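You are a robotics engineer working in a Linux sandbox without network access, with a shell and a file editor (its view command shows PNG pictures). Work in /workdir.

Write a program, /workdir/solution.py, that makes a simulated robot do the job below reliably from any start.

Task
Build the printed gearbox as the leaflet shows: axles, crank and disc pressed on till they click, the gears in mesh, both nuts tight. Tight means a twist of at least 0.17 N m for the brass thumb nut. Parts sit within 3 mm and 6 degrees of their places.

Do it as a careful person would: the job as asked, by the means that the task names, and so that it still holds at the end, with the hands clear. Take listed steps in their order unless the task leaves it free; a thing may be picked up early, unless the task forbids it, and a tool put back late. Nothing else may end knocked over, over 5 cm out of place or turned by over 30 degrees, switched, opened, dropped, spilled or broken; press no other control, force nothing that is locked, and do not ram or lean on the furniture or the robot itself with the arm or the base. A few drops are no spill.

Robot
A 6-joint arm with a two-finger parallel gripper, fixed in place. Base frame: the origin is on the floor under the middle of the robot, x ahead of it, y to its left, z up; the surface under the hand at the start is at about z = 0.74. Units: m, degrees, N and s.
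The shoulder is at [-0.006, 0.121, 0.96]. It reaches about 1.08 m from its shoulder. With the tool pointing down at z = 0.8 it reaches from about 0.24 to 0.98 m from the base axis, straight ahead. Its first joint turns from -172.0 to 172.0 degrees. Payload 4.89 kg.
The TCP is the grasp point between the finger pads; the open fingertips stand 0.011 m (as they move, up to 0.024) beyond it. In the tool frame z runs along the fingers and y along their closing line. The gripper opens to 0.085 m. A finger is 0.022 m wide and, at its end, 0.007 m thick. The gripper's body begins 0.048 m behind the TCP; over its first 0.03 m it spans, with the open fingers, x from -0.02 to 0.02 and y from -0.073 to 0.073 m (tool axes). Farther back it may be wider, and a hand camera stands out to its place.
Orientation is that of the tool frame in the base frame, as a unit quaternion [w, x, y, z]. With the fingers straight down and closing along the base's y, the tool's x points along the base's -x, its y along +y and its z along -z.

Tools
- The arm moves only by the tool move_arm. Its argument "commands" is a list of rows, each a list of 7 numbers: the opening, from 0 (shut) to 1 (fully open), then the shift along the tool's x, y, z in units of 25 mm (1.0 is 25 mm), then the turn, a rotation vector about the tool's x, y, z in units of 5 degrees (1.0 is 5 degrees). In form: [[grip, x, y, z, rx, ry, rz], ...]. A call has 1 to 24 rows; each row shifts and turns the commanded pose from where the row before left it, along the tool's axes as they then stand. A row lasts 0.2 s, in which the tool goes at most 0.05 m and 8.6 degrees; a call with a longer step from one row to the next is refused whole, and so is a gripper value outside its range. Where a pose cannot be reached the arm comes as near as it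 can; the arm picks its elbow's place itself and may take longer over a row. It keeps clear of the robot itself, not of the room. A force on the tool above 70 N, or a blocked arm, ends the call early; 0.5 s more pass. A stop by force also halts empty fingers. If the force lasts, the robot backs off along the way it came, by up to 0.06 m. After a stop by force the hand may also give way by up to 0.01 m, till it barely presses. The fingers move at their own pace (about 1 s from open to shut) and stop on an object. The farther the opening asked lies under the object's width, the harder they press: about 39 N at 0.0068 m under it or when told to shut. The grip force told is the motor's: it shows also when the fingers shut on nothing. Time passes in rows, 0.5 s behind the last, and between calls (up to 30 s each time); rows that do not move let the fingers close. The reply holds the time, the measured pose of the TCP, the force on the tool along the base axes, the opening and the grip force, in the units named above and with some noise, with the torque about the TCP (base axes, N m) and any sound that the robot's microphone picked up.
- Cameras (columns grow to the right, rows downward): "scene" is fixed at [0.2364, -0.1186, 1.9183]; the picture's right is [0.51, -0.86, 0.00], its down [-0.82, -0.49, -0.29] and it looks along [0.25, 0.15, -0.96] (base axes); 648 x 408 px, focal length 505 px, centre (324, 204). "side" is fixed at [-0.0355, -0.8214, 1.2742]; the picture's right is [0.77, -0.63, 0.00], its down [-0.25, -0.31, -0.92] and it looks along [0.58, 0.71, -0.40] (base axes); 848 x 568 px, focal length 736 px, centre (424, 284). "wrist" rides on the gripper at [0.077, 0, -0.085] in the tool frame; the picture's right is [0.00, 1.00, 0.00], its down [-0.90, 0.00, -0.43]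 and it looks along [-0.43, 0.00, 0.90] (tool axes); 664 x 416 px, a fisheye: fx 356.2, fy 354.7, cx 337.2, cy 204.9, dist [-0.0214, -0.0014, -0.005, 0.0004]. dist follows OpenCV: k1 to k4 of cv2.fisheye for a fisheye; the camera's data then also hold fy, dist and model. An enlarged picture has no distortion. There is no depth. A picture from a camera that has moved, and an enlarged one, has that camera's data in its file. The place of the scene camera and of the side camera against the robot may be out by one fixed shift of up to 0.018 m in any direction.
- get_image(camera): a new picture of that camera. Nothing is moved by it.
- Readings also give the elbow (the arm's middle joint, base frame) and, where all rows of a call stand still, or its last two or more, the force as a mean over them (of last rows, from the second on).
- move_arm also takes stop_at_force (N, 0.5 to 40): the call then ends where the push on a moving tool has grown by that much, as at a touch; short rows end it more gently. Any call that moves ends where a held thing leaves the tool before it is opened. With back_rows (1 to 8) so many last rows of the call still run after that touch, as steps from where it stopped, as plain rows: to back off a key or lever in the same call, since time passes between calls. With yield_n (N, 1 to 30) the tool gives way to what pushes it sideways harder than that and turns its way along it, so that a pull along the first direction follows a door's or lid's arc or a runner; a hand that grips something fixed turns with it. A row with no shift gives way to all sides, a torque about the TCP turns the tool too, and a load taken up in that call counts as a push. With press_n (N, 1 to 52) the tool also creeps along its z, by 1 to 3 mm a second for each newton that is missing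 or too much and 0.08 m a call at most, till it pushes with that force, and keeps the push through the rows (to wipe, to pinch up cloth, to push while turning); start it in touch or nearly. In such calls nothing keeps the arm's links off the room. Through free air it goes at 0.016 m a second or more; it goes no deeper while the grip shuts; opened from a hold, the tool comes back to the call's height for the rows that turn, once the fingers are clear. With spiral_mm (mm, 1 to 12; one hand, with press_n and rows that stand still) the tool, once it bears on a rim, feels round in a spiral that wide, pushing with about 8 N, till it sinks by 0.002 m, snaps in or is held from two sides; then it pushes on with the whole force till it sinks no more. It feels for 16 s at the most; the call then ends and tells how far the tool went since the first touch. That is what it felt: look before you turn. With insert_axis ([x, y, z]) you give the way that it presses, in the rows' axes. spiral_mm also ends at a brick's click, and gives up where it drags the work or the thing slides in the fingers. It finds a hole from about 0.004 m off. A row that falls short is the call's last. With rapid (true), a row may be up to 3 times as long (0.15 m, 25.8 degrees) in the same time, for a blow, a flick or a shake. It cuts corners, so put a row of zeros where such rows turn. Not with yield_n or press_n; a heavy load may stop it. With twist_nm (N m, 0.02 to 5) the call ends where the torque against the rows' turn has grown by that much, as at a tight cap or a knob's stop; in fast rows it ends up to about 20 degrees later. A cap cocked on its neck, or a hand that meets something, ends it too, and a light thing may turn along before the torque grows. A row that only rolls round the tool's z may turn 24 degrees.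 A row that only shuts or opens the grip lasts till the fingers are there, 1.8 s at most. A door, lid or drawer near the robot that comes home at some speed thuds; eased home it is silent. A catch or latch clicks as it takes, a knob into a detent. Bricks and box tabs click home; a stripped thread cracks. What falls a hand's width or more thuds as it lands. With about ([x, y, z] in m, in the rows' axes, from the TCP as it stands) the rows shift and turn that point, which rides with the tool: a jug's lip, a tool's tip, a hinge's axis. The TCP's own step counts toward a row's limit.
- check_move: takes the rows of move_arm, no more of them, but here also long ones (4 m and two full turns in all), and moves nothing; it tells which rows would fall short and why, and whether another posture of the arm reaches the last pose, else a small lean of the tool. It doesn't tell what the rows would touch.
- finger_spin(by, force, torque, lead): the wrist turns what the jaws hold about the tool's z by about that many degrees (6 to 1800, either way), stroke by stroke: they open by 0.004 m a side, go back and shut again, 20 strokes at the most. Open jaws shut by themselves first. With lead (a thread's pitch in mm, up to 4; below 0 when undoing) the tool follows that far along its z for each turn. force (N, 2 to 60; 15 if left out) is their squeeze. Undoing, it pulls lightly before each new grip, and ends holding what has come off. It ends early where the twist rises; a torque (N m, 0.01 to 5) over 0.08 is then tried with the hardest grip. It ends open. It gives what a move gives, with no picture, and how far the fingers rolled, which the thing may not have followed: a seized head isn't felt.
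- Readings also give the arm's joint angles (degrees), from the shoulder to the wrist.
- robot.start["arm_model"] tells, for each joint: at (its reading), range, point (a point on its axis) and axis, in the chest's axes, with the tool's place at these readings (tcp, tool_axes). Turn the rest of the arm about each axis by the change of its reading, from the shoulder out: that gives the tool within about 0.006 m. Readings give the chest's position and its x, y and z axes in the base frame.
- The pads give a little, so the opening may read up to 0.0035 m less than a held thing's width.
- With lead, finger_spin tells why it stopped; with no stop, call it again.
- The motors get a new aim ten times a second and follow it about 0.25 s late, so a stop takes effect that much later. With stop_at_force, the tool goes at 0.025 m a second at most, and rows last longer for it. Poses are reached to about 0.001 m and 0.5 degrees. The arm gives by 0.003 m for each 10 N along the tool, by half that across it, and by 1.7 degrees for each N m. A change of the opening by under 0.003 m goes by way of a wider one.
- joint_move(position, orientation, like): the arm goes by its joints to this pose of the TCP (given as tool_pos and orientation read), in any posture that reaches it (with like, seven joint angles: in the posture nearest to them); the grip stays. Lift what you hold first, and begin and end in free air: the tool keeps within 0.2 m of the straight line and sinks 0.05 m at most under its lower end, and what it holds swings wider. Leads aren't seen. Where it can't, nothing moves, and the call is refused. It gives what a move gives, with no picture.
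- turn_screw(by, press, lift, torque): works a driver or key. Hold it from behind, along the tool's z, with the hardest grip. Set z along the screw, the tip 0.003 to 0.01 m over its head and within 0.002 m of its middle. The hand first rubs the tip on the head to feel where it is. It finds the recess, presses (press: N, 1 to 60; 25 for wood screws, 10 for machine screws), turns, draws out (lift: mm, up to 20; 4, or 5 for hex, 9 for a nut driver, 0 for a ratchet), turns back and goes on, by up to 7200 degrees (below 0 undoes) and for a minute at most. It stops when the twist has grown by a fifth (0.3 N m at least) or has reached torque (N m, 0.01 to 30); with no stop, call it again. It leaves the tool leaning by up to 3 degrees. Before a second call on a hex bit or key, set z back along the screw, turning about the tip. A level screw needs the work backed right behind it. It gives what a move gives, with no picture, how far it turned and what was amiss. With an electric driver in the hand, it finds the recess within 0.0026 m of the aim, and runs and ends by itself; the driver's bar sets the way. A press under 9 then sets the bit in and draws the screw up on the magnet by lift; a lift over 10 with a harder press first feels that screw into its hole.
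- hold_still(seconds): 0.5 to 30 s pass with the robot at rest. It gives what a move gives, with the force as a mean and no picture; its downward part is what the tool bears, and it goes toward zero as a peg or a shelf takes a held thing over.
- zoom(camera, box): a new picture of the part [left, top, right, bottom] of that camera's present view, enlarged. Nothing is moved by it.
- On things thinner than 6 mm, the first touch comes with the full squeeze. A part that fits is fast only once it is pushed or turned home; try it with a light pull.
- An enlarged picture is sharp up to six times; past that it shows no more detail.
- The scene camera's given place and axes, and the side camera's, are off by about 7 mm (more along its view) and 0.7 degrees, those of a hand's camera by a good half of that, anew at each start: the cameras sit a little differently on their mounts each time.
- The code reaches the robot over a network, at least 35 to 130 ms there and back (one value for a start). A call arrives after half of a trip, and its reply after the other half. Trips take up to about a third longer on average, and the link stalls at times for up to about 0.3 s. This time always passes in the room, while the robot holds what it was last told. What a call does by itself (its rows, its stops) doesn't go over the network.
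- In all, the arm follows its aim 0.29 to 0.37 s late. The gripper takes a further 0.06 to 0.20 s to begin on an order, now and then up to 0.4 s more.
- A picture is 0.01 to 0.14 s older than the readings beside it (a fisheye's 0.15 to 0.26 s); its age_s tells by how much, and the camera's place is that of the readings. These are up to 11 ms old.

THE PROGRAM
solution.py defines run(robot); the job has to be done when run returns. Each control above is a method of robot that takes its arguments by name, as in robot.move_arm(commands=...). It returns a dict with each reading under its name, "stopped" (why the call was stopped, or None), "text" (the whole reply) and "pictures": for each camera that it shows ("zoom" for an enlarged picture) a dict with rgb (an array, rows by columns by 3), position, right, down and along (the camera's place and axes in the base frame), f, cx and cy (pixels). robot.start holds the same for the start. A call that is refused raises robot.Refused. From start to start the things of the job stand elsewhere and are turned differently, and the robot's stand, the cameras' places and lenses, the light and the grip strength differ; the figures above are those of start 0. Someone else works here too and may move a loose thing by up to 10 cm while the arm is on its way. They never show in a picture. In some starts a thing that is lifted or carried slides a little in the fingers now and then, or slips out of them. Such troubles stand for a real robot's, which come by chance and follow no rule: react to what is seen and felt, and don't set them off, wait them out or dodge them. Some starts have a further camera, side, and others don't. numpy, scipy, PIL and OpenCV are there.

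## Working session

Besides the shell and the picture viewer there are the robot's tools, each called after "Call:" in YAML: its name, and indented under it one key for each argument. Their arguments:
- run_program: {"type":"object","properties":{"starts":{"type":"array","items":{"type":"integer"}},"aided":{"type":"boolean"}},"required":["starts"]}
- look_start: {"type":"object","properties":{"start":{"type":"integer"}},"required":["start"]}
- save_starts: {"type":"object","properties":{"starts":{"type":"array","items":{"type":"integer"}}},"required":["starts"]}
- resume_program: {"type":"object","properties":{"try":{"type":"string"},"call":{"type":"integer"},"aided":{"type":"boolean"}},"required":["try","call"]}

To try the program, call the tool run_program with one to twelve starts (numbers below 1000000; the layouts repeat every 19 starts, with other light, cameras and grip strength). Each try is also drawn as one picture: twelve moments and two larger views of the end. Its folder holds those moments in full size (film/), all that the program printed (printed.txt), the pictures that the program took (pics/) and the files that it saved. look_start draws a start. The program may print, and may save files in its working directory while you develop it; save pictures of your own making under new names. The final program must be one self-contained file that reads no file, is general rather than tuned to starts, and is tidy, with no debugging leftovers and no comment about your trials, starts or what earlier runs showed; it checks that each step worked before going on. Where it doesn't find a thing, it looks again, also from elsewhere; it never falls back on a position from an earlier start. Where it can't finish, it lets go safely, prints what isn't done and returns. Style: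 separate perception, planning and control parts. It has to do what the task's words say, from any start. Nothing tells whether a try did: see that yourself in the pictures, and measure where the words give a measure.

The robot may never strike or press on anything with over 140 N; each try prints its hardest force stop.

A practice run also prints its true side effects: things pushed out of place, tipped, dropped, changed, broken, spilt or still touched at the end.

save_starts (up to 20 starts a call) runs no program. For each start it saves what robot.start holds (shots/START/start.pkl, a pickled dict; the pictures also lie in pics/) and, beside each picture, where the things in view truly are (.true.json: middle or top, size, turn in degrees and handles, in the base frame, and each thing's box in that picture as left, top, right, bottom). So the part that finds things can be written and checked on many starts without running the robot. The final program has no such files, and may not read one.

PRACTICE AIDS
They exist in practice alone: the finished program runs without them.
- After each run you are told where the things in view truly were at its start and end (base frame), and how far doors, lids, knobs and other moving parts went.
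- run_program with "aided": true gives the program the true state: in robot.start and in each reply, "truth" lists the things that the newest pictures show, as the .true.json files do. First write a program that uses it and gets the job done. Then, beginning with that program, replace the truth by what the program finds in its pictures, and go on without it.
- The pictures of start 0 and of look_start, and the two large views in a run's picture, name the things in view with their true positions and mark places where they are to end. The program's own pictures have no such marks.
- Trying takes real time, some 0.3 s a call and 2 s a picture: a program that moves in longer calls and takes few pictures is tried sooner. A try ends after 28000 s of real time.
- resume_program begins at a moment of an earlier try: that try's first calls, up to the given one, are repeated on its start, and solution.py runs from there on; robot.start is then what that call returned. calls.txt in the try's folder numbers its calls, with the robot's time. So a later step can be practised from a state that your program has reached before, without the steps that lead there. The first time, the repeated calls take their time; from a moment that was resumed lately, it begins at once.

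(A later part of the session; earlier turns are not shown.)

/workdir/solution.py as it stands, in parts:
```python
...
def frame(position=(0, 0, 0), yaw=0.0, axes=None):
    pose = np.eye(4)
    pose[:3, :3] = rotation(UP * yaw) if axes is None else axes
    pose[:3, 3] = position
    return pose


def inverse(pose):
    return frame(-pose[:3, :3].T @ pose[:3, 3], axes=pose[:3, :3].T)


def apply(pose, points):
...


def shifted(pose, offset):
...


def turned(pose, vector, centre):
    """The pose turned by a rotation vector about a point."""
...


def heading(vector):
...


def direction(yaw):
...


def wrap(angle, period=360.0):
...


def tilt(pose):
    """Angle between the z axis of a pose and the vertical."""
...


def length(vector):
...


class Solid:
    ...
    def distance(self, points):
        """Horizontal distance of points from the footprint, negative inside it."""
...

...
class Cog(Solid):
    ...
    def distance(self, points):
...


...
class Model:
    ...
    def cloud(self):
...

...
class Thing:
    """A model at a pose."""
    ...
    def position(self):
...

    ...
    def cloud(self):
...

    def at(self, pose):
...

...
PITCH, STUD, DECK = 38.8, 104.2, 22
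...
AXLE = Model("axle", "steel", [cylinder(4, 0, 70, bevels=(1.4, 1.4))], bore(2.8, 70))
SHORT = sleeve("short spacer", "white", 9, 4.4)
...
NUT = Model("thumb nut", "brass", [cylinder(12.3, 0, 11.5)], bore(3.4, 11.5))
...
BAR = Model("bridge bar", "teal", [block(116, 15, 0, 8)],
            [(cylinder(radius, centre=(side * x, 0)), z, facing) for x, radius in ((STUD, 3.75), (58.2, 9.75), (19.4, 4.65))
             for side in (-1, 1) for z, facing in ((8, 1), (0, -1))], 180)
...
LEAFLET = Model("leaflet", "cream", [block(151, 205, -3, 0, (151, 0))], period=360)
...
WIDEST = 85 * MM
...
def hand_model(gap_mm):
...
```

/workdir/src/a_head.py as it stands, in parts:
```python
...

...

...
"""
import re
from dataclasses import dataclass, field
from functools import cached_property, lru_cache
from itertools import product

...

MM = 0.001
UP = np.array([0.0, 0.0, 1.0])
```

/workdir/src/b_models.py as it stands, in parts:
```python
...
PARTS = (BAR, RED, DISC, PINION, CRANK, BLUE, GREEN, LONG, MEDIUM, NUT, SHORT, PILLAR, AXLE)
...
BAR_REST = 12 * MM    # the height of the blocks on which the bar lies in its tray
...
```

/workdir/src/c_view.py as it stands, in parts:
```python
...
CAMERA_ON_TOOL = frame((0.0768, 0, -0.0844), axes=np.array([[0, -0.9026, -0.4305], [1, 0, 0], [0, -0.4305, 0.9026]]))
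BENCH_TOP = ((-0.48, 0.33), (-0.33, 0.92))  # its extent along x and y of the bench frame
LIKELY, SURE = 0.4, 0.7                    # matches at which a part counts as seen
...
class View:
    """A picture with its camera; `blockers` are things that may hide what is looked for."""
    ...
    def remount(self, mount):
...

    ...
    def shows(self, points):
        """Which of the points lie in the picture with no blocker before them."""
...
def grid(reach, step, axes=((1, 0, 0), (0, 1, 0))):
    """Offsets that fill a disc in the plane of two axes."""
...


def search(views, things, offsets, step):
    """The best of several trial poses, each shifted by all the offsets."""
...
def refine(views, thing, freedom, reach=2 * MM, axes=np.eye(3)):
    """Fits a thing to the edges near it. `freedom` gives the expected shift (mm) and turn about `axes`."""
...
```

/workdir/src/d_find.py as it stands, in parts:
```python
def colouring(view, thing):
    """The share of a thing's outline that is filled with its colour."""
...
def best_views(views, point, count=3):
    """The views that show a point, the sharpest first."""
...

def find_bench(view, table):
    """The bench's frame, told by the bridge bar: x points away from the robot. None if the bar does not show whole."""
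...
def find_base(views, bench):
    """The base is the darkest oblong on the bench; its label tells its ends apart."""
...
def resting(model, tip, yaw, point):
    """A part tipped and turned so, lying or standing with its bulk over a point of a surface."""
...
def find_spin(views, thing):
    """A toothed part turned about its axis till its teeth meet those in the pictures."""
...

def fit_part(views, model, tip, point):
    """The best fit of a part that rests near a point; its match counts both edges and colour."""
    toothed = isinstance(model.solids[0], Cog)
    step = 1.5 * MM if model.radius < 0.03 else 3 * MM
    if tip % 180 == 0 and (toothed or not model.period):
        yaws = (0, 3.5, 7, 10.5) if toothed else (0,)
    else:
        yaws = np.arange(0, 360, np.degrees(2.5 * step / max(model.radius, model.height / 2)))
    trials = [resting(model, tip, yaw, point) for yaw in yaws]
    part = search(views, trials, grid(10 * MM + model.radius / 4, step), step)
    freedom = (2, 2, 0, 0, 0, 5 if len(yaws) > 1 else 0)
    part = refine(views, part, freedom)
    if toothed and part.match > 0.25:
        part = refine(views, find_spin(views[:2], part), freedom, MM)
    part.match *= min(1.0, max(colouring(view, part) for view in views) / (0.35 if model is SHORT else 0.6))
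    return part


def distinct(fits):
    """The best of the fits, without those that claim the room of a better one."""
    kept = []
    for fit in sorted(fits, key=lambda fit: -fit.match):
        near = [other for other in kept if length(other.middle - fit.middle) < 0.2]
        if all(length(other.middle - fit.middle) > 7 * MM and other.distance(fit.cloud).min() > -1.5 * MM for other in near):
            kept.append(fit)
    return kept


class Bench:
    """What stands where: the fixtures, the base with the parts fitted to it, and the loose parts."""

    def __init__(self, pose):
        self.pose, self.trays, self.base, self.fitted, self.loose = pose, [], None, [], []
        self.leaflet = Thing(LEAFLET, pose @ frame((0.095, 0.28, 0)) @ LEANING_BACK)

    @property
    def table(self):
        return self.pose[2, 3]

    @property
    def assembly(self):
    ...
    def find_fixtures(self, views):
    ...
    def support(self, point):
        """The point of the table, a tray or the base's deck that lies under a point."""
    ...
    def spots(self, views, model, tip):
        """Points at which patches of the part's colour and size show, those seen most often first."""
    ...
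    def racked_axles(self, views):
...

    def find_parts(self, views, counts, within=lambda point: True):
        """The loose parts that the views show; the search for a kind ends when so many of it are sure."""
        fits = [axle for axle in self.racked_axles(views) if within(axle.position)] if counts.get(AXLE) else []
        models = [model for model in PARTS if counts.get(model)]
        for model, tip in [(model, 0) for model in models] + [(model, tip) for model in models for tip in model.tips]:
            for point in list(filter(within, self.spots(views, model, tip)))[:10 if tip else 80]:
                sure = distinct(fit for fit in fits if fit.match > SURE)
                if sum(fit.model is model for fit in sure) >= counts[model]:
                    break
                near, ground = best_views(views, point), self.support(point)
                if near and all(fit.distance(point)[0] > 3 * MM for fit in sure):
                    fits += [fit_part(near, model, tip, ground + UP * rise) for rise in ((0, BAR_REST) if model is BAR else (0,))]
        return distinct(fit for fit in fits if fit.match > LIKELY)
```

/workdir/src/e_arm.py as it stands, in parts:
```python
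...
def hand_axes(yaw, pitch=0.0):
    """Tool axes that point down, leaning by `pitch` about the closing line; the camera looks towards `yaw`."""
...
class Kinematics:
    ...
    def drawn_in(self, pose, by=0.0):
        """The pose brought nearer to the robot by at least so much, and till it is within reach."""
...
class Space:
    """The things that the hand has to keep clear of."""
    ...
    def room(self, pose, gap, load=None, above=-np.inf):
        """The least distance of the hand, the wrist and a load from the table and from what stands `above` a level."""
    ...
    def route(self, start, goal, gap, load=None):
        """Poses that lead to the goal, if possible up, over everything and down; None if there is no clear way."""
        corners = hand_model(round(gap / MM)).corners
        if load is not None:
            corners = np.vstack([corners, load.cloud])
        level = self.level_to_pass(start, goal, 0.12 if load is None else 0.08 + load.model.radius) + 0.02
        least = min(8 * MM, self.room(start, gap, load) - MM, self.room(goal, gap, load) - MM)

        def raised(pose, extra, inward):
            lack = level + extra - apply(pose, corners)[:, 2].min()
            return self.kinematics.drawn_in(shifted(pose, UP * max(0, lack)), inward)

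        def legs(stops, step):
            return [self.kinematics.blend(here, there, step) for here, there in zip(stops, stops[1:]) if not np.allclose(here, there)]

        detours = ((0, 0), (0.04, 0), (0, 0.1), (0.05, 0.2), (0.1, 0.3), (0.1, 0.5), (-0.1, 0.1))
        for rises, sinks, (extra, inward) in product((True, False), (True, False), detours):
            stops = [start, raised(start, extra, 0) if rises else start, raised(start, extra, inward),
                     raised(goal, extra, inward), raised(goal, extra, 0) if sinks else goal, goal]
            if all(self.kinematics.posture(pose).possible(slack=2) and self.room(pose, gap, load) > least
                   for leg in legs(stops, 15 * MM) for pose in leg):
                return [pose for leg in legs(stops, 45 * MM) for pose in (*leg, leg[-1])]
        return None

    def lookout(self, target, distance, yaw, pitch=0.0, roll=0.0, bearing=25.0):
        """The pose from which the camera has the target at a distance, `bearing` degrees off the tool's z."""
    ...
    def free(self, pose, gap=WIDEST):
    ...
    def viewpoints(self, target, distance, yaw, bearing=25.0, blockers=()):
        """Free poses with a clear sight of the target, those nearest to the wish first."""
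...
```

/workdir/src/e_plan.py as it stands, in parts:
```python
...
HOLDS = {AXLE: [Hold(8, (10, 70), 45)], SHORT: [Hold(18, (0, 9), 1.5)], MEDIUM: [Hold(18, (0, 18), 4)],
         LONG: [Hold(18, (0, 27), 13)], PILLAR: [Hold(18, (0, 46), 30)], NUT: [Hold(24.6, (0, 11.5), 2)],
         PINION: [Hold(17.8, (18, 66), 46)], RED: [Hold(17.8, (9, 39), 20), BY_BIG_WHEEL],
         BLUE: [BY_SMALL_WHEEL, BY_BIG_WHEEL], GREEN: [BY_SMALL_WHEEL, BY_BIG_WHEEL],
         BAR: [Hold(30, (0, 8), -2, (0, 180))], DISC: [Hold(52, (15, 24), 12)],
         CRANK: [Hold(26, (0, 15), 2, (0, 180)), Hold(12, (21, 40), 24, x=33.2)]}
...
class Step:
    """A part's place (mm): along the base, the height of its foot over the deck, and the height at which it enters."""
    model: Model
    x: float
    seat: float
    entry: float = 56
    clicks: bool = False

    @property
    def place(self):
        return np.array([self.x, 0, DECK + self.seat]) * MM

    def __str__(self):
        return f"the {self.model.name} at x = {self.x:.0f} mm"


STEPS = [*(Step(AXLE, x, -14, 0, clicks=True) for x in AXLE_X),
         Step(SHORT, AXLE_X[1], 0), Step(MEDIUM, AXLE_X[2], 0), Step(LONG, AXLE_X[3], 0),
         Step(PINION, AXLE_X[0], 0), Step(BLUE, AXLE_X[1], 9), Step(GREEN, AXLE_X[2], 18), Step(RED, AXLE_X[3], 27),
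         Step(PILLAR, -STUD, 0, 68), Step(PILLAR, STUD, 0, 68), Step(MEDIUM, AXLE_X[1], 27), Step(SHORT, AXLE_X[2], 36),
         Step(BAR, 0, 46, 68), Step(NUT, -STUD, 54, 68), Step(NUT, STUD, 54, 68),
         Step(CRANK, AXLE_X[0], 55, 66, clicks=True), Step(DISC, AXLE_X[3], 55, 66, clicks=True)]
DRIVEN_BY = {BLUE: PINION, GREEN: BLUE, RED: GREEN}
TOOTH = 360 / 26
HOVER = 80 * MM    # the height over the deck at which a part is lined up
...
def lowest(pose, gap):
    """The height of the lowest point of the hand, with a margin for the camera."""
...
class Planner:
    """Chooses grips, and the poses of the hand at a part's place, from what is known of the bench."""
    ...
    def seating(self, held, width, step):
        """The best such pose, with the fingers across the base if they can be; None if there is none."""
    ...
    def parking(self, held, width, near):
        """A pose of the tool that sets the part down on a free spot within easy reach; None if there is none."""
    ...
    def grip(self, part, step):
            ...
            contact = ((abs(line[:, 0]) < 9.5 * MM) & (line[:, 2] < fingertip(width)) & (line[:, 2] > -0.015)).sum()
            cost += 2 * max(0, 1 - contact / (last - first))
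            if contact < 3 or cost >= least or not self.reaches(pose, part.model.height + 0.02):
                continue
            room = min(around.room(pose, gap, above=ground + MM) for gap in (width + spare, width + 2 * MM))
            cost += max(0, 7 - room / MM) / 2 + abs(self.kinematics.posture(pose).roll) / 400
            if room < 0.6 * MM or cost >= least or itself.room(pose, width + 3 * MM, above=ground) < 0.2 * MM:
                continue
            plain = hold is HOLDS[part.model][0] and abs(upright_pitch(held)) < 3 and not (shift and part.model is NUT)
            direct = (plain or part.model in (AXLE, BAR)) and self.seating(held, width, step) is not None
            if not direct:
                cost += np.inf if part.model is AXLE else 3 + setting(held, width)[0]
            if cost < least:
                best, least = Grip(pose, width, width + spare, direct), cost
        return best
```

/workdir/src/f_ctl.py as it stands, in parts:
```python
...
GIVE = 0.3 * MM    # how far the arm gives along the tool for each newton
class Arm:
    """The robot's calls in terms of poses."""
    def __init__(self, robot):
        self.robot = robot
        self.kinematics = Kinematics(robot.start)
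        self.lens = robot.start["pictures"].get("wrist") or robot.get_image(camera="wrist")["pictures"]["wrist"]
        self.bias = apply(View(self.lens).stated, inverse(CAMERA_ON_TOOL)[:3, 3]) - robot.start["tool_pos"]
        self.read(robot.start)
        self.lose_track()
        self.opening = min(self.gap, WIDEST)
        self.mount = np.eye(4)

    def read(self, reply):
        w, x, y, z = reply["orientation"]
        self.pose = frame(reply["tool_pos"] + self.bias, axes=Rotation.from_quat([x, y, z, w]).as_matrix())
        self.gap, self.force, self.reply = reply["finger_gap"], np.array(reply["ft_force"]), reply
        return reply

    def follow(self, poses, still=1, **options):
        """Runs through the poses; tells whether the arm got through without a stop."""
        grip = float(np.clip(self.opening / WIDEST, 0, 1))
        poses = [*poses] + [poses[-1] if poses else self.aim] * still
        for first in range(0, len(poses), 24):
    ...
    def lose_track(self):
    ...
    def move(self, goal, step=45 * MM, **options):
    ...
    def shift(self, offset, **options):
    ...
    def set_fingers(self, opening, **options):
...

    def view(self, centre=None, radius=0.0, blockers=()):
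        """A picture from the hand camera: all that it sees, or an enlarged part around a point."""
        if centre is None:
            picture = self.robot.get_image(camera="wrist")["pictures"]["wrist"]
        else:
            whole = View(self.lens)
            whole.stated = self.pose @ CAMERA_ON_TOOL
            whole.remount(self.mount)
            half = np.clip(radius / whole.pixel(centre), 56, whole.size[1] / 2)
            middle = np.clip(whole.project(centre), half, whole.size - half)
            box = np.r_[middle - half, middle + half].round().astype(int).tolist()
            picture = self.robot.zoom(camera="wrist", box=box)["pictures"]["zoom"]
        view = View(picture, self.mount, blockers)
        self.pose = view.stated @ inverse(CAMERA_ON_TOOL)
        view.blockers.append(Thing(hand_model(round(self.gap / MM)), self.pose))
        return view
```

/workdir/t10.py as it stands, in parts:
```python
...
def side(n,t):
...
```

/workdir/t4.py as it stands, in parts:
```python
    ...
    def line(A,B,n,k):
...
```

```bash
cd /workdir && python - <<'EOF'
p='src/e_arm.py'; s=open(p).read()
s=s.replace('''        least = min(8 * MM, self.room(start, gap, load) - MM, self.room(goal, gap, load) - MM)
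''','''        given = min(self.room(start, gap, load), self.room(goal, gap, load)) - MM
''').replace('''        for rises, sinks, (extra, inward) in product((True, False), (True, False), detours):
''','''        for least, rises, sinks, (extra, inward) in product((8 * MM, 3 * MM), (True, False), (True, False), detours):
''').replace("self.room(pose, gap, load) > least\n","self.room(pose, gap, load) > min(least, given)\n")
open(p,'w').write(s)

p='src/e_plan.py'; s=open(p).read()
s=s.replace('''            plain = hold is HOLDS''','''            way_out = min(around.room(shifted(pose, UP * z), width + spare) for z in (0.03, 0.06, 0.09))
            cost += np.clip(10 - way_out / MM, 0, 12) / 2
            plain = hold is HOLDS''')
open(p,'w').write(s)

p='src/d_find.py'; s=open(p).read()
a=s.index('def fit_part('); b=s.index('def distinct(')
s=s[:a]+'''def fit_part(views, model, tip, point):
    """The best fit of a part that rests near a point."""
    toothed = isinstance(model.solids[0], Cog)
    step = 1.5 * MM if model.radius < 0.03 else 3 * MM
    if tip % 180 == 0 and (toothed or not model.period):
        yaws = (0, 3.5, 7, 10.5) if toothed else (0,)
    else:
        yaws = np.arange(0, 360, np.degrees(2.5 * step / max(model.radius, model.height / 2)))
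    trials = [resting(model, tip, yaw, point) for yaw in yaws]
    part = search(views, trials, grid(10 * MM + model.radius / 4, step), step)
    freedom = (2, 2, 0, 0, 0, 5 if len(yaws) > 1 else 0)
    part = refine(views, part, freedom)
    if toothed and part.match > 0.25:
        part = refine(views, find_spin(views[:2], part), freedom, MM)
    if model is not AXLE or tip:
        part.match *= min(1.0, max(colouring(view, part) for view in views) / (0.35 if model is SHORT else 0.6))
    return part


def refit(views, part, reach=3 * MM):
    """A resting part fitted anew, close to where it was."""
    spin = 5 if part.model.period or tilt(part.pose) > 15 else 0
    return refine(views, search(views, [part], grid(reach, 0.7 * MM), 0.7 * MM), (2, 2, 0, 0, 0, spin))


def fit_in_hand(view, part, tool):
    """A held part as a picture shows it; the second result tells whether it has slid in the fingers."""
    axes, spin = tool[:3, :3], 3 * bool(part.model.period)
    firm = refine([view], part, (2, 1, 0, 0, 0, spin), axes=axes)
    pinch = apply(tool, UP * 15 * MM)
    trials = [part.at(turned(part.pose, axes[:, 1] * swing, pinch)) for swing in range(-24, 25, 3)]
    slid = search([view], trials, grid(12 * MM, MM, axes.T[::2]), MM)
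    slid = refine([view], slid, (2, 0.5, 3, 0, 3, spin), axes=axes)
    if slid.match > firm.match + 0.12 or length(firm.middle - part.middle) > 1.2 * MM and slid.match > firm.match - 0.03:
        return slid, True
    return firm, False


def fit_on_pin(view, model, base, place, span):
    """A part on its pin, anywhere from its place up to `span` higher."""
    rises = np.arange(-2 * MM, span, 0.7 * MM)[:, None] * UP
    turns = (0,) if model is BAR else np.arange(0, model.period or 1, 1.5 if model.period < 360 else 4)
    trials = [Thing(model, base.pose @ frame(place, turn)) for turn in turns]
    return refine([view], search([view], trials, rises, 0.7 * MM), (0.15, 0.15, 3, 0, 0, 3 * bool(model.period)), 1.5 * MM)


'''+s[b:]
a=s.index('    def find_parts(')
s=s[:a]+'''    def find_parts(self, views, counts):
        """Adds the loose parts that the views show; the search for a kind ends when so many of it are sure."""
        fits = [*self.loose, *(self.racked_axles(views) if counts[AXLE] else ())]
        models = [model for model in PARTS if counts[model]]
        for model, tip in [(model, 0) for model in models] + [(model, tip) for model in models for tip in model.tips]:
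            for point in self.spots(views, model, tip)[:10 if tip else 80]:
                sure = distinct(fit for fit in fits if fit.match > SURE)
                if sum(fit.model is model for fit in sure) >= counts[model]:
                    break
                near, ground = best_views(views, point), self.support(point)
                if near and all(fit.distance(point)[0] > 3 * MM for fit in sure):
                    fits += [fit_part(near, model, tip, ground + UP * rise) for rise in ((0, BAR_REST) if model is BAR else (0,))]
        fits = distinct(fit for fit in fits if fit.match > LIKELY and all(clear(fit, fitted) for fitted in self.assembly))
        self.loose = [fit for model in models for fit in [fit for fit in fits if fit.model is model][:counts[model]]]
'''
s=s.replace('''def distinct(fits):
    """The best of the fits, without those that claim the room of a better one."""
    kept = []
    for fit in sorted(fits, key=lambda fit: -fit.match):
        near = [other for other in kept if length(other.middle - fit.middle) < 0.2]
        if all(length(other.middle - fit.middle) > 7 * MM and other.distance(fit.cloud).min() > -1.5 * MM for other in near):
            kept.append(fit)
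    return kept
''','''def clear(thing, other):
    """Whether two things can both be where they were fitted."""
    apart = length(other.middle - thing.middle)
    return apart > 0.2 or apart > 7 * MM and other.distance(thing.cloud).min() > -1.5 * MM


def distinct(fits):
    """The best of the fits, without those that claim the room of a better one."""
    kept = []
    for fit in sorted(fits, key=lambda fit: -fit.match):
        if all(clear(fit, other) for other in kept):
            kept.append(fit)
    return kept
''')
s=s.replace('''    @property
    def fixed(self):''','''    @property
    def needed(self):
        """How many of each kind of part are not fitted yet."""
        return Counter(step.model for step in STEPS[len(self.fitted):])

    @property
    def fixed(self):''')
open(p,'w').write(s)
p='src/a_head.py'; s=open(p).read()
s=s.replace("import re\n","import re\nfrom collections import Counter\n").replace("import product","import islice, product")
open(p,'w').write(s)
EOF
cat > src/g_scout.py <<'EOF'


class Mishap(Exception):
    """Something went amiss that another attempt may mend."""


SURVEY = [(-0.36, 0.67), (-0.12, 0.67), (0.12, 0.67), (0.02, 0.26), (-0.12, 0.26), (-0.36, 0.26),
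          (-0.36, -0.15), (-0.12, -0.15), (0.12, -0.15)]
#              aside, distance, turn, pitch, roll, bearing
CALIBRATION = [(0, 0.27, 0, -15, 0, 25), (0, 0.27, 0, 30, 0, 20), (0, 0.2, 0, 0, 0, 15), (0.12, 0.33, 0, 0, 0, 15),
               (-0.12, 0.33, 0, 0, 0, 15), (0, 0.27, 80, 15, 20, 15), (0, 0.22, 140, 0, 0, 15),
               (0, 0.27, -80, 15, -20, 15), (0, 0.36, -130, 10, 0, 15)]


class Scout:
    """Takes the hand about the bench, and keeps up with what stands where."""

    def __init__(self, arm):
        self.arm = arm
        self.bench = Bench(self.glimpse())
        self.planner = Planner(arm.kinematics, self.bench)

    def glimpse(self):
        """The bench's frame from any camera; the arm swings aside till one of them shows it."""
        arm, pictures = self.arm, self.arm.robot.start["pictures"]
        for swing in (0, -45, 45, -90, 90, None):
            for picture in pictures.values():
                pose = find_bench(View(picture), TABLE)
                if pose is not None:
                    return pose
            if swing is not None:
                arm.move(frame(direction(swing) * 0.5 + UP * (TABLE + 0.42), axes=hand_axes(swing)), still=2)
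                pictures = {name: arm.robot.get_image(camera=name)["pictures"][name] for name in pictures}
        raise Mishap("no camera shows the bridge bar")

    def outward(self, point):
        return heading(point - self.arm.kinematics.origin)

    def travel(self, goals, space=None):
        """Goes to the first of the goals to which there is a clear way, and tells whether there was one."""
        arm, space = self.arm, space or self.planner.space()
        for goal in islice(goals, 10):
            route = space.route(arm.aim, goal, arm.gap, arm.held)
            if route is not None:
                if not arm.follow(route, still=2) or length(arm.pose[:3, 3] - goal[:3, 3]) > 8 * MM:
                    raise Mishap("the hand was stopped on its way")
                return True
        return False

    def view(self, centre=None, radius=0.0):
        """A picture in which the fixed things and the part in the hand are known to hide what is behind them."""
        view = self.arm.view(centre, radius, self.bench.fixed)
        if self.arm.held:
            view.blockers.append(self.arm.load)
        return view

    def scan(self, wishes, distance, *doubtful):
        """Whole pictures of some points, each from about a given side."""
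        space = self.planner.space(*doubtful)
        return [self.view() for target, yaw in wishes if self.travel(space.viewpoints(target, distance, yaw, 15), space)]

    def survey(self, *doubtful, turn=0):
        bench = self.bench.pose
        return self.scan([(apply(bench, (x, y, 0)), heading(bench[:3, 0]) + turn) for x, y in SURVEY], 0.37, *doubtful)

    def explore(self):
        """Finds the fixtures, the base, the error of the camera's mount and the parts."""
        bench = self.bench
        for turn in (0, 40, -40):
            doubtful = [bench.leaflet.at(shifted(bench.leaflet.pose, bench.pose[:3, :3] @ (-0.02, y, 0))) for y in (-0.11, 0.09)]
            views = self.survey(*doubtful, turn=turn)
            hands = [view.blockers[-1] for view in views]
            for view, hand in zip(views, hands):
                view.blockers = [hand]
            bench.find_fixtures(views)
            for view in views:
                view.blockers.append(bench.leaflet)
            if self.calibrate(find_base(views, bench.pose)):
                break
        else:
            raise Mishap("the base was not found")
        for view, hand in zip(views, hands):
            view.remount(self.arm.mount)
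            view.blockers = [hand]
        bench.find_fixtures(views)
        for view in views:
            view.blockers += bench.fixed
        bench.find_parts(views, bench.needed)

    def calibrate(self, base):
        """Finds the camera's mount from pictures of the base, and tells whether they agree."""
        bench, deck, views = self.bench, base.position + UP * DECK * MM, []
        space, yaw = Space(self.arm.kinematics, bench.table + 0.075, [bench.leaflet]), self.outward(deck)
        for aside, distance, turn, *lean in CALIBRATION:
            pose = space.lookout(deck + direction(yaw + 90) * aside, distance, yaw + turn, *lean)
            if space.free(pose) and self.travel([pose], space):
                views.append(self.arm.view(deck, 0.13))
        if len(views) < 4:
            return False
        mount, base = calibrate(views, base)
        if base.match > 0.6:
            self.arm.mount, bench.base, bench.pose[2, 3] = mount, base, base.position[2]
        return base.match > 0.6

    def scan_around(self, point):
        return self.scan([(point, self.outward(point) + turn) for turn in (0, 70, -70)], 0.33)

    def lacks(self, model):
        return self.bench.needed[model] - sum(part.model is model for part in self.bench.loose)

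    def seek(self, model, near):
        """Looks for a kind of part around a point, and then all over the bench."""
        bench = self.bench
        for look in (lambda: self.scan_around(bench.support(near)), self.survey, lambda: self.survey(turn=50)):
            if self.lacks(model) > 0:
                bench.find_parts(look(), bench.needed)

    def close_up(self, part, turn=0):
        """An enlarged picture of a loose part with nothing before it."""
        space = self.planner.space()
        others = [thing for thing in space.things if thing is not part]
        if not self.travel(space.viewpoints(part.middle, 0.2, self.outward(part.middle) + turn, 20, others), space):
            raise Mishap(f"there is no way to look at the {part.model.name}")
        return self.view(part.middle, max(part.model.radius, part.model.height / 2) + 0.025)

    def examine(self, part):
        """A loose part as it looks from close by, or None if it is gone; the bench is brought up to date."""
        bench, views = self.bench, []
        tip = min((0, *part.model.tips), key=lambda tip: abs(tip - tilt(part.pose)))
        ground = np.r_[part.cloud[:, :2].mean(0), part.cloud[:, 2].min()]
        for turn in (0, 70):
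            views.append(self.close_up(part, turn))
            fit = fit_part(views, part.model, tip, ground)
            if fit.match > 0.55 and not tip or fit.match < 0.2:
                break
        bench.loose.remove(part)
        if fit.match < LIKELY:
            self.seek(part.model, part.middle)
            return None
        whole = self.view()
        near = [other for other in bench.loose if length(other.middle - fit.middle) < 0.2 and whole.shows(other.cloud).mean() > 0.8]
        bench.loose.append(fit)
        for other in near:
            if other in bench.loose and refit([whole], other).match < 0.22:
                bench.loose.remove(other)
                self.seek(other.model, other.middle)
        return fit if fit in bench.loose else None

    def follow_base(self, view):
        """Fits the base anew, since it stands loose; tells whether the picture shows it."""
        bench = self.bench
        view.blockers = [thing for thing in view.blockers if thing is not bench.base]
        base = refine([view], bench.base, (1, 1, 0, 0, 0, 0.5))
        if base.match < 0.6:
            trials = [base.at(base.pose @ frame(yaw=turn)) for turn in np.arange(-4, 4.1, 0.5)]
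            other = refine([view], search([view], trials, grid(12 * MM, MM), MM), (1, 1, 0, 0, 0, 0.5))
            base = max(base, other, key=lambda fit: fit.match)
        if base.match > 0.45:
            bench.base = base
        return base.match > 0.45

    def seek_base(self):
        views = self.scan_around(self.bench.base.position)
        for view in views:
            view.blockers = [thing for thing in view.blockers if thing.model in (LEAFLET, hand_model(round(self.arm.gap / MM)))]
        base = find_base(views, self.bench.pose)
        self.bench.base = base.at(frame(np.r_[base.position[:2], self.bench.table], base.yaw))

    def on_pin(self, step):
        """The part of a step on its pin, or None if it does not show there from two sides."""
        bench, place = self.bench, apply(self.bench.base.pose, step.place)
        for turn in (None, 90, -90):
            if turn is not None:
                self.travel(self.planner.space().viewpoints(place, 0.22, bench.base.yaw + turn, 30))
            view = self.view(place, 0.09)
            fixed = view.blockers
            view.blockers = [*fixed, Thing(step.model, bench.base.pose @ frame(step.place))]
            self.follow_base(view)
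            view.blockers = [*(thing for thing in fixed if thing.model.name in ("hand", "base")), *bench.assembly]
            part = fit_on_pin(view, step.model, bench.base, step.place, (step.entry - step.seat) * MM)
            if part.match > 0.5:
                return part
        return None
EOF
cat > src/h_build.py <<'EOF'


class Builder:
    """Fetches the parts and fits them, checking each one before the next."""

    def __init__(self, arm, scout):
        self.arm, self.scout, self.bench, self.planner = arm, scout, scout.bench, scout.planner
        self.width = 0.0        # of the part in the hand, between the pads
        self.slid = False       # whether that part has slid in the fingers
        self.entered = False    # whether the part of this step may be on its pin
        self.last_seen = self.bench.base.position

    # ---------------------------------------------------------------- taking a part

    def choose(self, step):
        """A loose part for the step, seen from close by, and a grip on it."""
        awkward = []
        for _ in range(6):
            if not any(part.model is step.model for part in self.bench.loose):
                self.scout.seek(step.model, self.last_seen)
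            parts = [part for part in self.bench.loose if part.model is step.model and part not in awkward]
            if not parts:
                break
            part = self.scout.examine(min(parts, key=lambda part: (part.match < 0.5, length(part.middle - self.bench.base.middle))))
            if part is not None:
                grip = self.planner.grip(part, step)
                if grip is not None:
                    return part, grip
                awkward.append(part)
        raise Mishap(f"no {step.model.name} " + ("can be gripped" if awkward else "was found"))

    def grasp(self, part, grip):
        """Comes down on a part, shuts the fingers, and sees how it sits in them."""
        arm, radius = self.arm, max(part.model.radius, 0.03) + 0.01
        rise = UP * (part.cloud[:, 2].max() + 8 * MM - lowest(grip.pose, grip.width))
        arm.set_fingers(grip.opening)
        if not self.scout.travel([shifted(grip.pose, rise)]):
            raise Mishap(f"there is no way to the {part.model.name}")
        self.last_seen = part.middle
        seen = refit([self.scout.view(part.middle, radius)], part)
        if seen.match < 0.3:
            raise Mishap(f"the {part.model.name} is no longer there")
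        if not arm.move(shifted(grip.pose, seen.middle - part.middle), step=5 * MM, stop_at_force=8):
            raise Mishap(f"the fingers met something at the {part.model.name}")
        arm.set_fingers(0, still=2)
        if abs(arm.gap + 0.5 * MM - grip.width) > 3 * MM:
            arm.set_fingers(grip.opening)
            raise Mishap(f"the fingers did not shut on the {part.model.name}")
        view = self.scout.view(part.middle, radius)
        across = (apply(grip.pose, np.zeros(3)) - part.position) @ grip.pose[:3, 1]
        centred = shifted(seen.pose, arm.pose[:3, 1] * ((arm.pose[:3, 3] - seen.position) @ arm.pose[:3, 1] - across))
        held = refit([view], seen.at(centred), 2 * MM)
        arm.held, self.width, self.slid = held.at(inverse(arm.pose) @ held.pose), grip.width, False
        self.bench.loose = [other for other in self.bench.loose if other is not part]

    def lift(self, height):
        arm = self.arm
        arm.move(arm.kinematics.drawn_in(shifted(arm.aim, UP * height)), step=10 * MM)
        self.check_hold()

    def check_hold(self):
        if self.arm.gap < self.width - 5 * MM:
            raise Mishap(f"the {self.arm.held.model.name} slipped out of the fingers")

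    def look_at_hold(self, view):
        arm = self.arm
        load, blockers = arm.load, view.blockers
        view.blockers = [thing for thing in blockers if thing.model.name == "hand"]
        load, slid = fit_in_hand(view, load, arm.pose)
        arm.held, self.slid = load.at(inverse(arm.pose) @ load.pose), self.slid or slid
        view.blockers = [*blockers[:-1], load]

    def let_go(self, clear_of):
        """Opens the fingers and takes them up above a height."""
        arm = self.arm
        arm.held = None
        arm.set_fingers(min(self.width + 10 * MM, WIDEST), still=2)
        self.rise(clear_of)

    def rise(self, level):
        arm = self.arm
        bottom = min(lowest(arm.aim, arm.gap), arm.load.cloud[:, 2].min() if arm.held else np.inf)
        arm.move(arm.kinematics.drawn_in(shifted(arm.aim, UP * max(0.0, level - bottom))), step=15 * MM)
        if not arm.held:
            arm.set_fingers(WIDEST, still=2)

    def park(self):
        """Sets the part in the hand down on a free spot."""
        arm = self.arm
        for height in (0.03, None):
            pose = self.planner.parking(arm.held, self.width, self.last_seen)
            if pose is None or not self.scout.travel([shifted(pose, UP * (height or 0.012))]):
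                raise Mishap(f"there is no place to set the {arm.held.model.name} down")
            self.check_hold()
            if height:
                self.look_at_hold(self.scout.view(arm.load.middle, 0.06))
        arm.move(shifted(pose, -UP * (5 if self.slid else 1) * MM), step=2 * MM, stop_at_force=4)
        load = arm.load
        tip = min((0, *load.model.tips), key=lambda tip: abs(tip - tilt(load.pose)))
        part = resting(load.model, tip, heading(load.pose[:3, 2]) if tip else load.yaw, self.bench.support(load.cloud.mean(0)))
        part.match, self.last_seen = LIKELY, part.middle
        self.let_go(load.cloud[:, 2].max() + 0.02)
        self.bench.loose.append(part)

    def fetch(self, step):
        """Takes a part for the step, setting it down and taking it anew where the first grip will not do."""
        for _ in range(4):
            part, grip = self.choose(step)
            self.grasp(part, grip)
            self.lift(0.03)
            if grip.direct:
                return
            self.park()
        raise Mishap(f"the {step.model.name} could not be taken upright")

    # ---------------------------------------------------------------- fitting it

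    def hand_yaw(self):
        return heading(self.arm.aim[:3, 1]) - 90

    def height(self, step):
        """How far the part in the hand is above its place."""
        return self.arm.load.position[2] - apply(self.bench.base.pose, step.place)[2]

    def line_up(self, step):
        """Brings the part just over its pin or hole, as the pictures show the two."""
        arm, planner = self.arm, self.planner
        for _ in range(3):
            seated = planner.seating(arm.held, self.width, step)
            if seated is None or not self.scout.travel([shifted(seated, UP * (HOVER - step.seat * MM))]):
                raise Mishap("there is no way to its place")
            self.last_seen = arm.load.middle
            if self.sight(step) < 3 * MM:
                break
        else:
            raise Mishap("it could not be lined up")
        if step.model is AXLE:
            self.sink(step, 12 * MM, 15 * MM)
            self.sight(step)
        for _ in range(3):
            self.sink(step, 6 * MM, 3 * MM)
            self.sink(step, 2.5 * MM, 2 * MM)
            if self.offset(step) < 0.6 * MM:
                break

    def sink(self, step, over, stride):
        seated = self.planner.seated(self.arm.held, step, self.hand_yaw())
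        self.arm.move(shifted(seated, UP * ((step.entry - step.seat) * MM + over + 4 * MM * self.slid)), step=stride)
        self.check_hold()

    def offset(self, step):
        return length((self.arm.load.position - apply(self.bench.base.pose, step.place))[:2])

    def sight(self, step):
        """Sees the part and the base anew, and tells how far the part is out of line."""
        self.check_hold()
        view = self.scout.view(self.arm.load.position, 0.07)
        self.look_at_hold(view)
        if not self.scout.follow_base(view):
            self.scout.seek_base()
            return np.inf
        return self.offset(step) + tilt(self.arm.load.pose) * MM / 2

    def downward(self):
        """What tells a pressing call which way is down."""
        down = -self.arm.aim[2, :3]
        return {} if down[2] > 0.9995 else {"insert_axis": down.tolist()}

    def lower(self, step):
        """Slides the part down its pin till it bears; where it catches on the way, it is eased on."""
        arm = self.arm
        self.entered = True
        enough = (step.loose + (4 if self.slid else 2)) * MM
        for attempt in range(6):
            before = self.height(step)
            arm.shift(-UP * (before + (5 if self.slid else 2) * MM), step=2.5 * MM, stop_at_force=5 if step.model is NUT else 9)
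            self.check_hold()
            if self.height(step) < enough:
                return
            if step.model in DRIVEN_BY and self.height(step) < 13 * MM:
                arm.shift(UP * (arm.force[2] * GIVE + 3 * MM), step=3 * MM)
                arm.move(turned(arm.aim, UP * TOOTH * 0.3, arm.load.position))
            elif attempt > 1 and before - self.height(step) < MM:
                break
            else:
                arm.follow([], still=2, press_n=5 if step.model is NUT else 8, spiral_mm=3, **self.downward())
                self.check_hold()
        raise Mishap(f"it stuck {self.height(step) / MM:.0f} mm above its place")

    def ease(self):
        self.arm.shift(UP * max(0.0, self.arm.force[2] - 1) * GIVE)

    def press_home(self, step):
        arm = self.arm
        for force in (15, 22, 30):
            if not arm.clicked or force == 15:
                arm.follow([], still=4, press_n=force, **self.downward())
        self.ease()
        if not arm.clicked:
            raise Mishap("it did not click")

    def tighten(self):
        """Runs the nut down till it is tight, and tries it."""
        arm = self.arm
        self.ease()
        arm.held = None
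        for _ in range(6):
            if arm.spin(by=1800, lead=1.0, torque=0.25):
                arm.set_fingers(0, still=2)
                tight = not arm.move(turned(arm.aim, -UP * 16, arm.aim[:3, 3]), twist_nm=0.2)
                if tight:
                    return
        raise Mishap("it did not come tight")

    def inspect(self, step):
        """Checks by a picture that the part is in its place, and enters it as fitted."""
        part = self.scout.on_pin(step)
        if part is None:
            self.entered = False
            raise Mishap("it does not show in its place")
        local = inverse(self.bench.base.pose) @ part.pose
        if local[2, 3] - step.place[2] > 2.5 * MM:
            raise Mishap(f"it sits {(local[2, 3] - step.place[2]) / MM:.0f} mm too high")
        self.bench.fitted.append(Thing(step.model, frame(step.place, heading(local[:3, 0]))))

    def bring(self, step):
        """Gets a part into the hand, on its pin or just over it."""
        if not self.arm.held and self.entered:
            part = self.scout.on_pin(step)
            grip = part and self.planner.grip(part, step)
            if grip:
                self.grasp(part, grip)
                return
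        self.entered = self.arm.clicked = False
        if not self.arm.held:
            self.fetch(step)
        self.line_up(step)

    def withdraw(self):
        """After a mishap: takes the hand up, with the part if it still has it."""
        arm = self.arm
        if arm.held and arm.gap < self.width - 5 * MM:
            self.last_seen, arm.held = arm.load.middle, None
            self.entered = self.entered or self.bench.base.distance(self.last_seen - UP * (self.last_seen[2] - self.bench.table))[0] < 0
        elif not arm.held and arm.opening < arm.gap:
            arm.set_fingers(min(arm.gap + 10 * MM, WIDEST), still=2)
        self.rise(self.bench.table + DECK * MM + HOVER)

    def carry_out(self, step):
        """Does a step, mending what goes amiss; tells whether it is done."""
        self.entered = False
        for _ in range(8):
            try:
                self.bring(step)
                self.lower(step)
                if step.clicks:
                    self.press_home(step)
                elif step.model is NUT:
                    self.tighten()
                else:
                    self.ease()
                self.let_go(self.bench.table + (DECK + max(step.seat + step.model.height / MM, 68) + 25) * MM)
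                self.inspect(step)
                return True
            except Mishap as mishap:
                print(f"{step}: {mishap}")
                self.withdraw()
        return False

    def finish(self):
        """Leaves the hand empty, open and well above the work."""
        if self.arm.held:
            self.park()
        self.rise(self.bench.table + 0.2)


def run(robot):
    arm, done = Arm(robot), 0
    try:
        scout = Scout(arm)
        scout.explore()
        builder = Builder(arm, scout)
        while done < len(STEPS) and builder.carry_out(STEPS[done]):
            done += 1
        builder.finish()
    except (Mishap, robot.Refused) as trouble:
        print(f"Stopped: {trouble}")
    print("Not done: " + ", ".join(map(str, STEPS[done:])) if done < len(STEPS) else "The gearbox is built.")
EOF
python - <<'EOF'
p='/workdir/src/f_ctl.py'; s=open(p).read()
s=s.replace('''        self.read(robot.start)
        self.lose_track()
        self.opening = min(self.gap, WIDEST)
        self.mount = np.eye(4)

''','''        self.mount = np.eye(4)
        self.held = None        # the part in the hand, in the tool's frame
        self.clicked = False    # whether a click was heard since this was last cleared
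        self.read(robot.start)
        self.lose_track()
        self.opening = min(self.gap, WIDEST)

    @property
    def load(self):
        return self.held.at(self.pose @ self.held.pose)

''').replace('''        return reply

''','''        self.clicked = self.clicked or bool(re.search("heard:.*(snap|click)", reply["text"]))
        return reply

''').replace('''    def view(self''','''    def spin(self, **options):
        """Spins what is between the fingers, and tells whether the twist rose."""
        stopped = self.read(self.robot.finger_spin(**options))["stopped"]
        self.opening = self.gap
        self.lose_track()
        return "twist" in (stopped or "")

    def view(self''')
open(p,'w').write(s)
p='/workdir/src/e_plan.py'; s=open(p).read()
s=s.replace("    clicks: bool = False\n","    loose: float = 0    # how far above its seat it comes to rest before it is pressed or screwed home\n    clicks: bool = False\n")
s=s.replace("Step(AXLE, x, -14, 0, clicks=True)","Step(AXLE, x, -14, 0, 2, True)").replace("54, 68), Step(NUT, STUD, 54, 68)","54, 68, 6), Step(NUT, STUD, 54, 68, 6)").replace("55, 66, clicks=True","55, 66, 5, True")
open(p,'w').write(s)
p='/workdir/src/c_view.py'; s=open(p).read()
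s=s.replace("BENCH_TOP = (","TABLE = 0.74                               # its height, till the pictures tell it better\nBENCH_TOP = (")
open(p,'w').write(s)
EOF
cat > tail_dev.py <<'EOF'


# ---- development logging
import pickle as _pk, time as _time, traceback as _tb, builtins as _bi
np.set_printoptions(suppress=True, linewidth=220, precision=4)
_out = open('trace.txt', 'w'); _pics = []; _S = {}
def _log(*a):
    _bi.print(f"{_S.get('t', 0):7.1f}", *a, file=_out, flush=True)
def print(*a):
    _bi.print(f"{_S.get('t', 0):.0f}", *a); _log('!!', *a)
def _fmt(t):
    if t is None: return 'None'
    return f"{t.model.name} {(t.position * 1000).round(1)} yaw {t.yaw:.1f} tilt {tilt(t.pose):.1f} m {t.match:.2f}"
_read = Arm.read
def _read2(self, reply):
    _read(self, reply); _S['t'] = reply['time']; _S['arm'] = self
    extra = [l for l in reply['text'].split('\n') if l and not l.startswith(('time', 'tool_pos', 'orientation', 'ft_force', 'moment', 'finger_', 'joint', 'elbow', 'chest', 'stopped', 'mean force', 'truth'))]
    import sys
    f = sys._getframe(1); names = []
    while f and len(names) < 3:
        if f.f_code.co_name not in ('follow', 'move', 'shift', '_w', '<listcomp>', '<lambda>'): names.append(f.f_code.co_name)
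        f = f.f_back
    h = ''
    if self.held is not None and 'bench' in _S: h = 'held@' + str((apply(inverse(_S['bench'].base.pose), self.load.position) * 1000 - [0, 0, DECK]).round(1))
    _log('  ', '<'.join(names[:2]), (self.pose[:3, 3] * 1000).round(1), h, 'F', reply['ft_force'], 'Mz', reply['moment'][2], 'gap', reply['finger_gap'], reply['finger_force'], (reply['stopped'] or '')[:130], str(extra)[:300] if extra else '')
    return reply
Arm.read = _read2
_view = Arm.view
def _view2(self, centre=None, radius=0.0, blockers=()):
    import sys
    v = _view(self, centre, radius, blockers); f = sys._getframe(1); names = []
    while f and len(names) < 2:
        if f.f_code.co_name not in ('view', '_w', '<listcomp>', '<lambda>'): names.append(f.f_code.co_name)
        f = f.f_back
    v.entry = dict(n=len(_pics), t=_S['t'], tag='<'.join(names), step=_S.get('step'), jpg=cv2.imencode('.jpg', v.rgb, [1, 96, cv2.IMWRITE_JPEG_SAMPLING_FACTOR, cv2.IMWRITE_JPEG_SAMPLING_FACTOR_444])[1], stated=v.stated, focal=v.focal, centre=v.centre, dist=v.fisheye, gap=self.gap, mount=self.mount, things=[],
                   blockers=[(b.model.name, b.pose) for b in blockers], held=self.held and (self.held.model.name, self.held.pose))
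    _pics.append(v.entry); _log('   pic', v.entry['n'], v.entry['tag']); _S['view'] = v
    return v
Arm.view = _view2
def _note(t):
    if t is not None and 'view' in _S: _S['view'].entry['things'].append((t.model.name, t.pose, t.match))
def _wrap(owner, name, after):
    old = getattr(owner, name) if owner else globals()[name]
    def _w(*a, **k):
        t0 = _time.process_time(); r = old(*a, **k); after(r, _time.process_time() - t0, *a); return r
    if owner: setattr(owner, name, _w)
    else: globals()[name] = _w
def _a(r, dt, views, model, tip, point):
    if views[-1].fisheye is None: _note(r); _log(' fit', _fmt(r))
_wrap(None, 'fit_part', _a)
def _a(r, dt, views, part, *a):
    _note(r)
    if views[0].fisheye is None or r.match < 0.4: _log(' refit', _fmt(r), 'moved', ((r.position - part.position) * 1000).round(1))
_wrap(None, 'refit', _a)
def _a(r, dt, view, part, tool):
    _note(r[0]); d = (inverse(tool) @ r[0].pose)[:3, 3] - (inverse(tool) @ part.pose)[:3, 3]
    _log(' in hand', r[0].model.name, 'SLID' if r[1] else '', 'moved', (d * 1000).round(1), 'tilt %.1f m %.2f (was %.2f)' % (tilt(r[0].pose), r[0].match, part.match))
_wrap(None, 'fit_in_hand', _a)
def _a(r, dt, view, model, base, place, span):
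    _note(r); _log(' on pin', model.name, ((apply(inverse(base.pose), r.position) - place) * 1000).round(1), 'yaw %.1f m %.2f' % (wrap(r.yaw - base.yaw), r.match))
_wrap(None, 'fit_on_pin', _a)
def _a(r, dt, self, view): _note(self.bench.base); _log(' base', r, _fmt(self.bench.base))
_wrap(Scout, 'follow_base', _a)
def _a(r, dt, self, base): _S['bench'] = self.bench; _log('calibrated', r, (self.arm.mount[:3, 3] * 1000).round(1), self.bench.base and _fmt(self.bench.base))
_wrap(Scout, 'calibrate', _a)
def _a(r, dt, self, views, counts): _log('parts %.0fs' % dt, '; '.join(f"{p.model.name} {(p.position[:2] * 1000).round()} {p.match:.2f}" + (' t%d' % tilt(p.pose) if tilt(p.pose) > 5 else '') for p in self.loose))
_wrap(Bench, 'find_parts', _a)
def _a(r, dt, self, part, step): _log(' grip %.0fs' % dt, r and f"pitch {180 - tilt(r.pose):.0f} yaw {heading(r.pose[:3, 1]) - 90:.0f} held {((inverse(r.pose) @ part.pose)[:3, 3] * 1000).round(1)} w {r.width:.3f} o {r.opening:.3f} direct {r.direct}")
_wrap(Planner, 'grip', _a)
_carry = Builder.carry_out
def _carry2(self, step):
    _S['step'] = STEPS.index(step); _log('=====', _S['step'], step); return _carry(self, step)
Builder.carry_out = _carry2
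_run = run
def run(robot):
    try: _run(robot)
    except Exception: print(_tb.format_exc()[-1500:])
    b = _S.get('bench')
    _pk.dump(dict(pics=_pics, bench=b and dict(pose=b.pose, leaflet=b.leaflet.pose, trays=[t.pose for t in b.trays])), open('log.pkl', 'wb')); _out.close()
EOF
cat > mk.py <<'EOF'
import sys,glob
s=''.join(open(f).read() for f in sorted(glob.glob('/workdir/src/*.py')))
for f in sys.argv[1:]: s+=open(f).read()
compile(s,'solution.py','exec'); open('/workdir/solution.py','w').write(s); print(s.count('\n'),'lines')
EOF
python mk.py tail_dev.py; python -m pyflakes solution.py 2>&1 | head
```

```text
1850 lines
python3.13: No module named pyflakes
```

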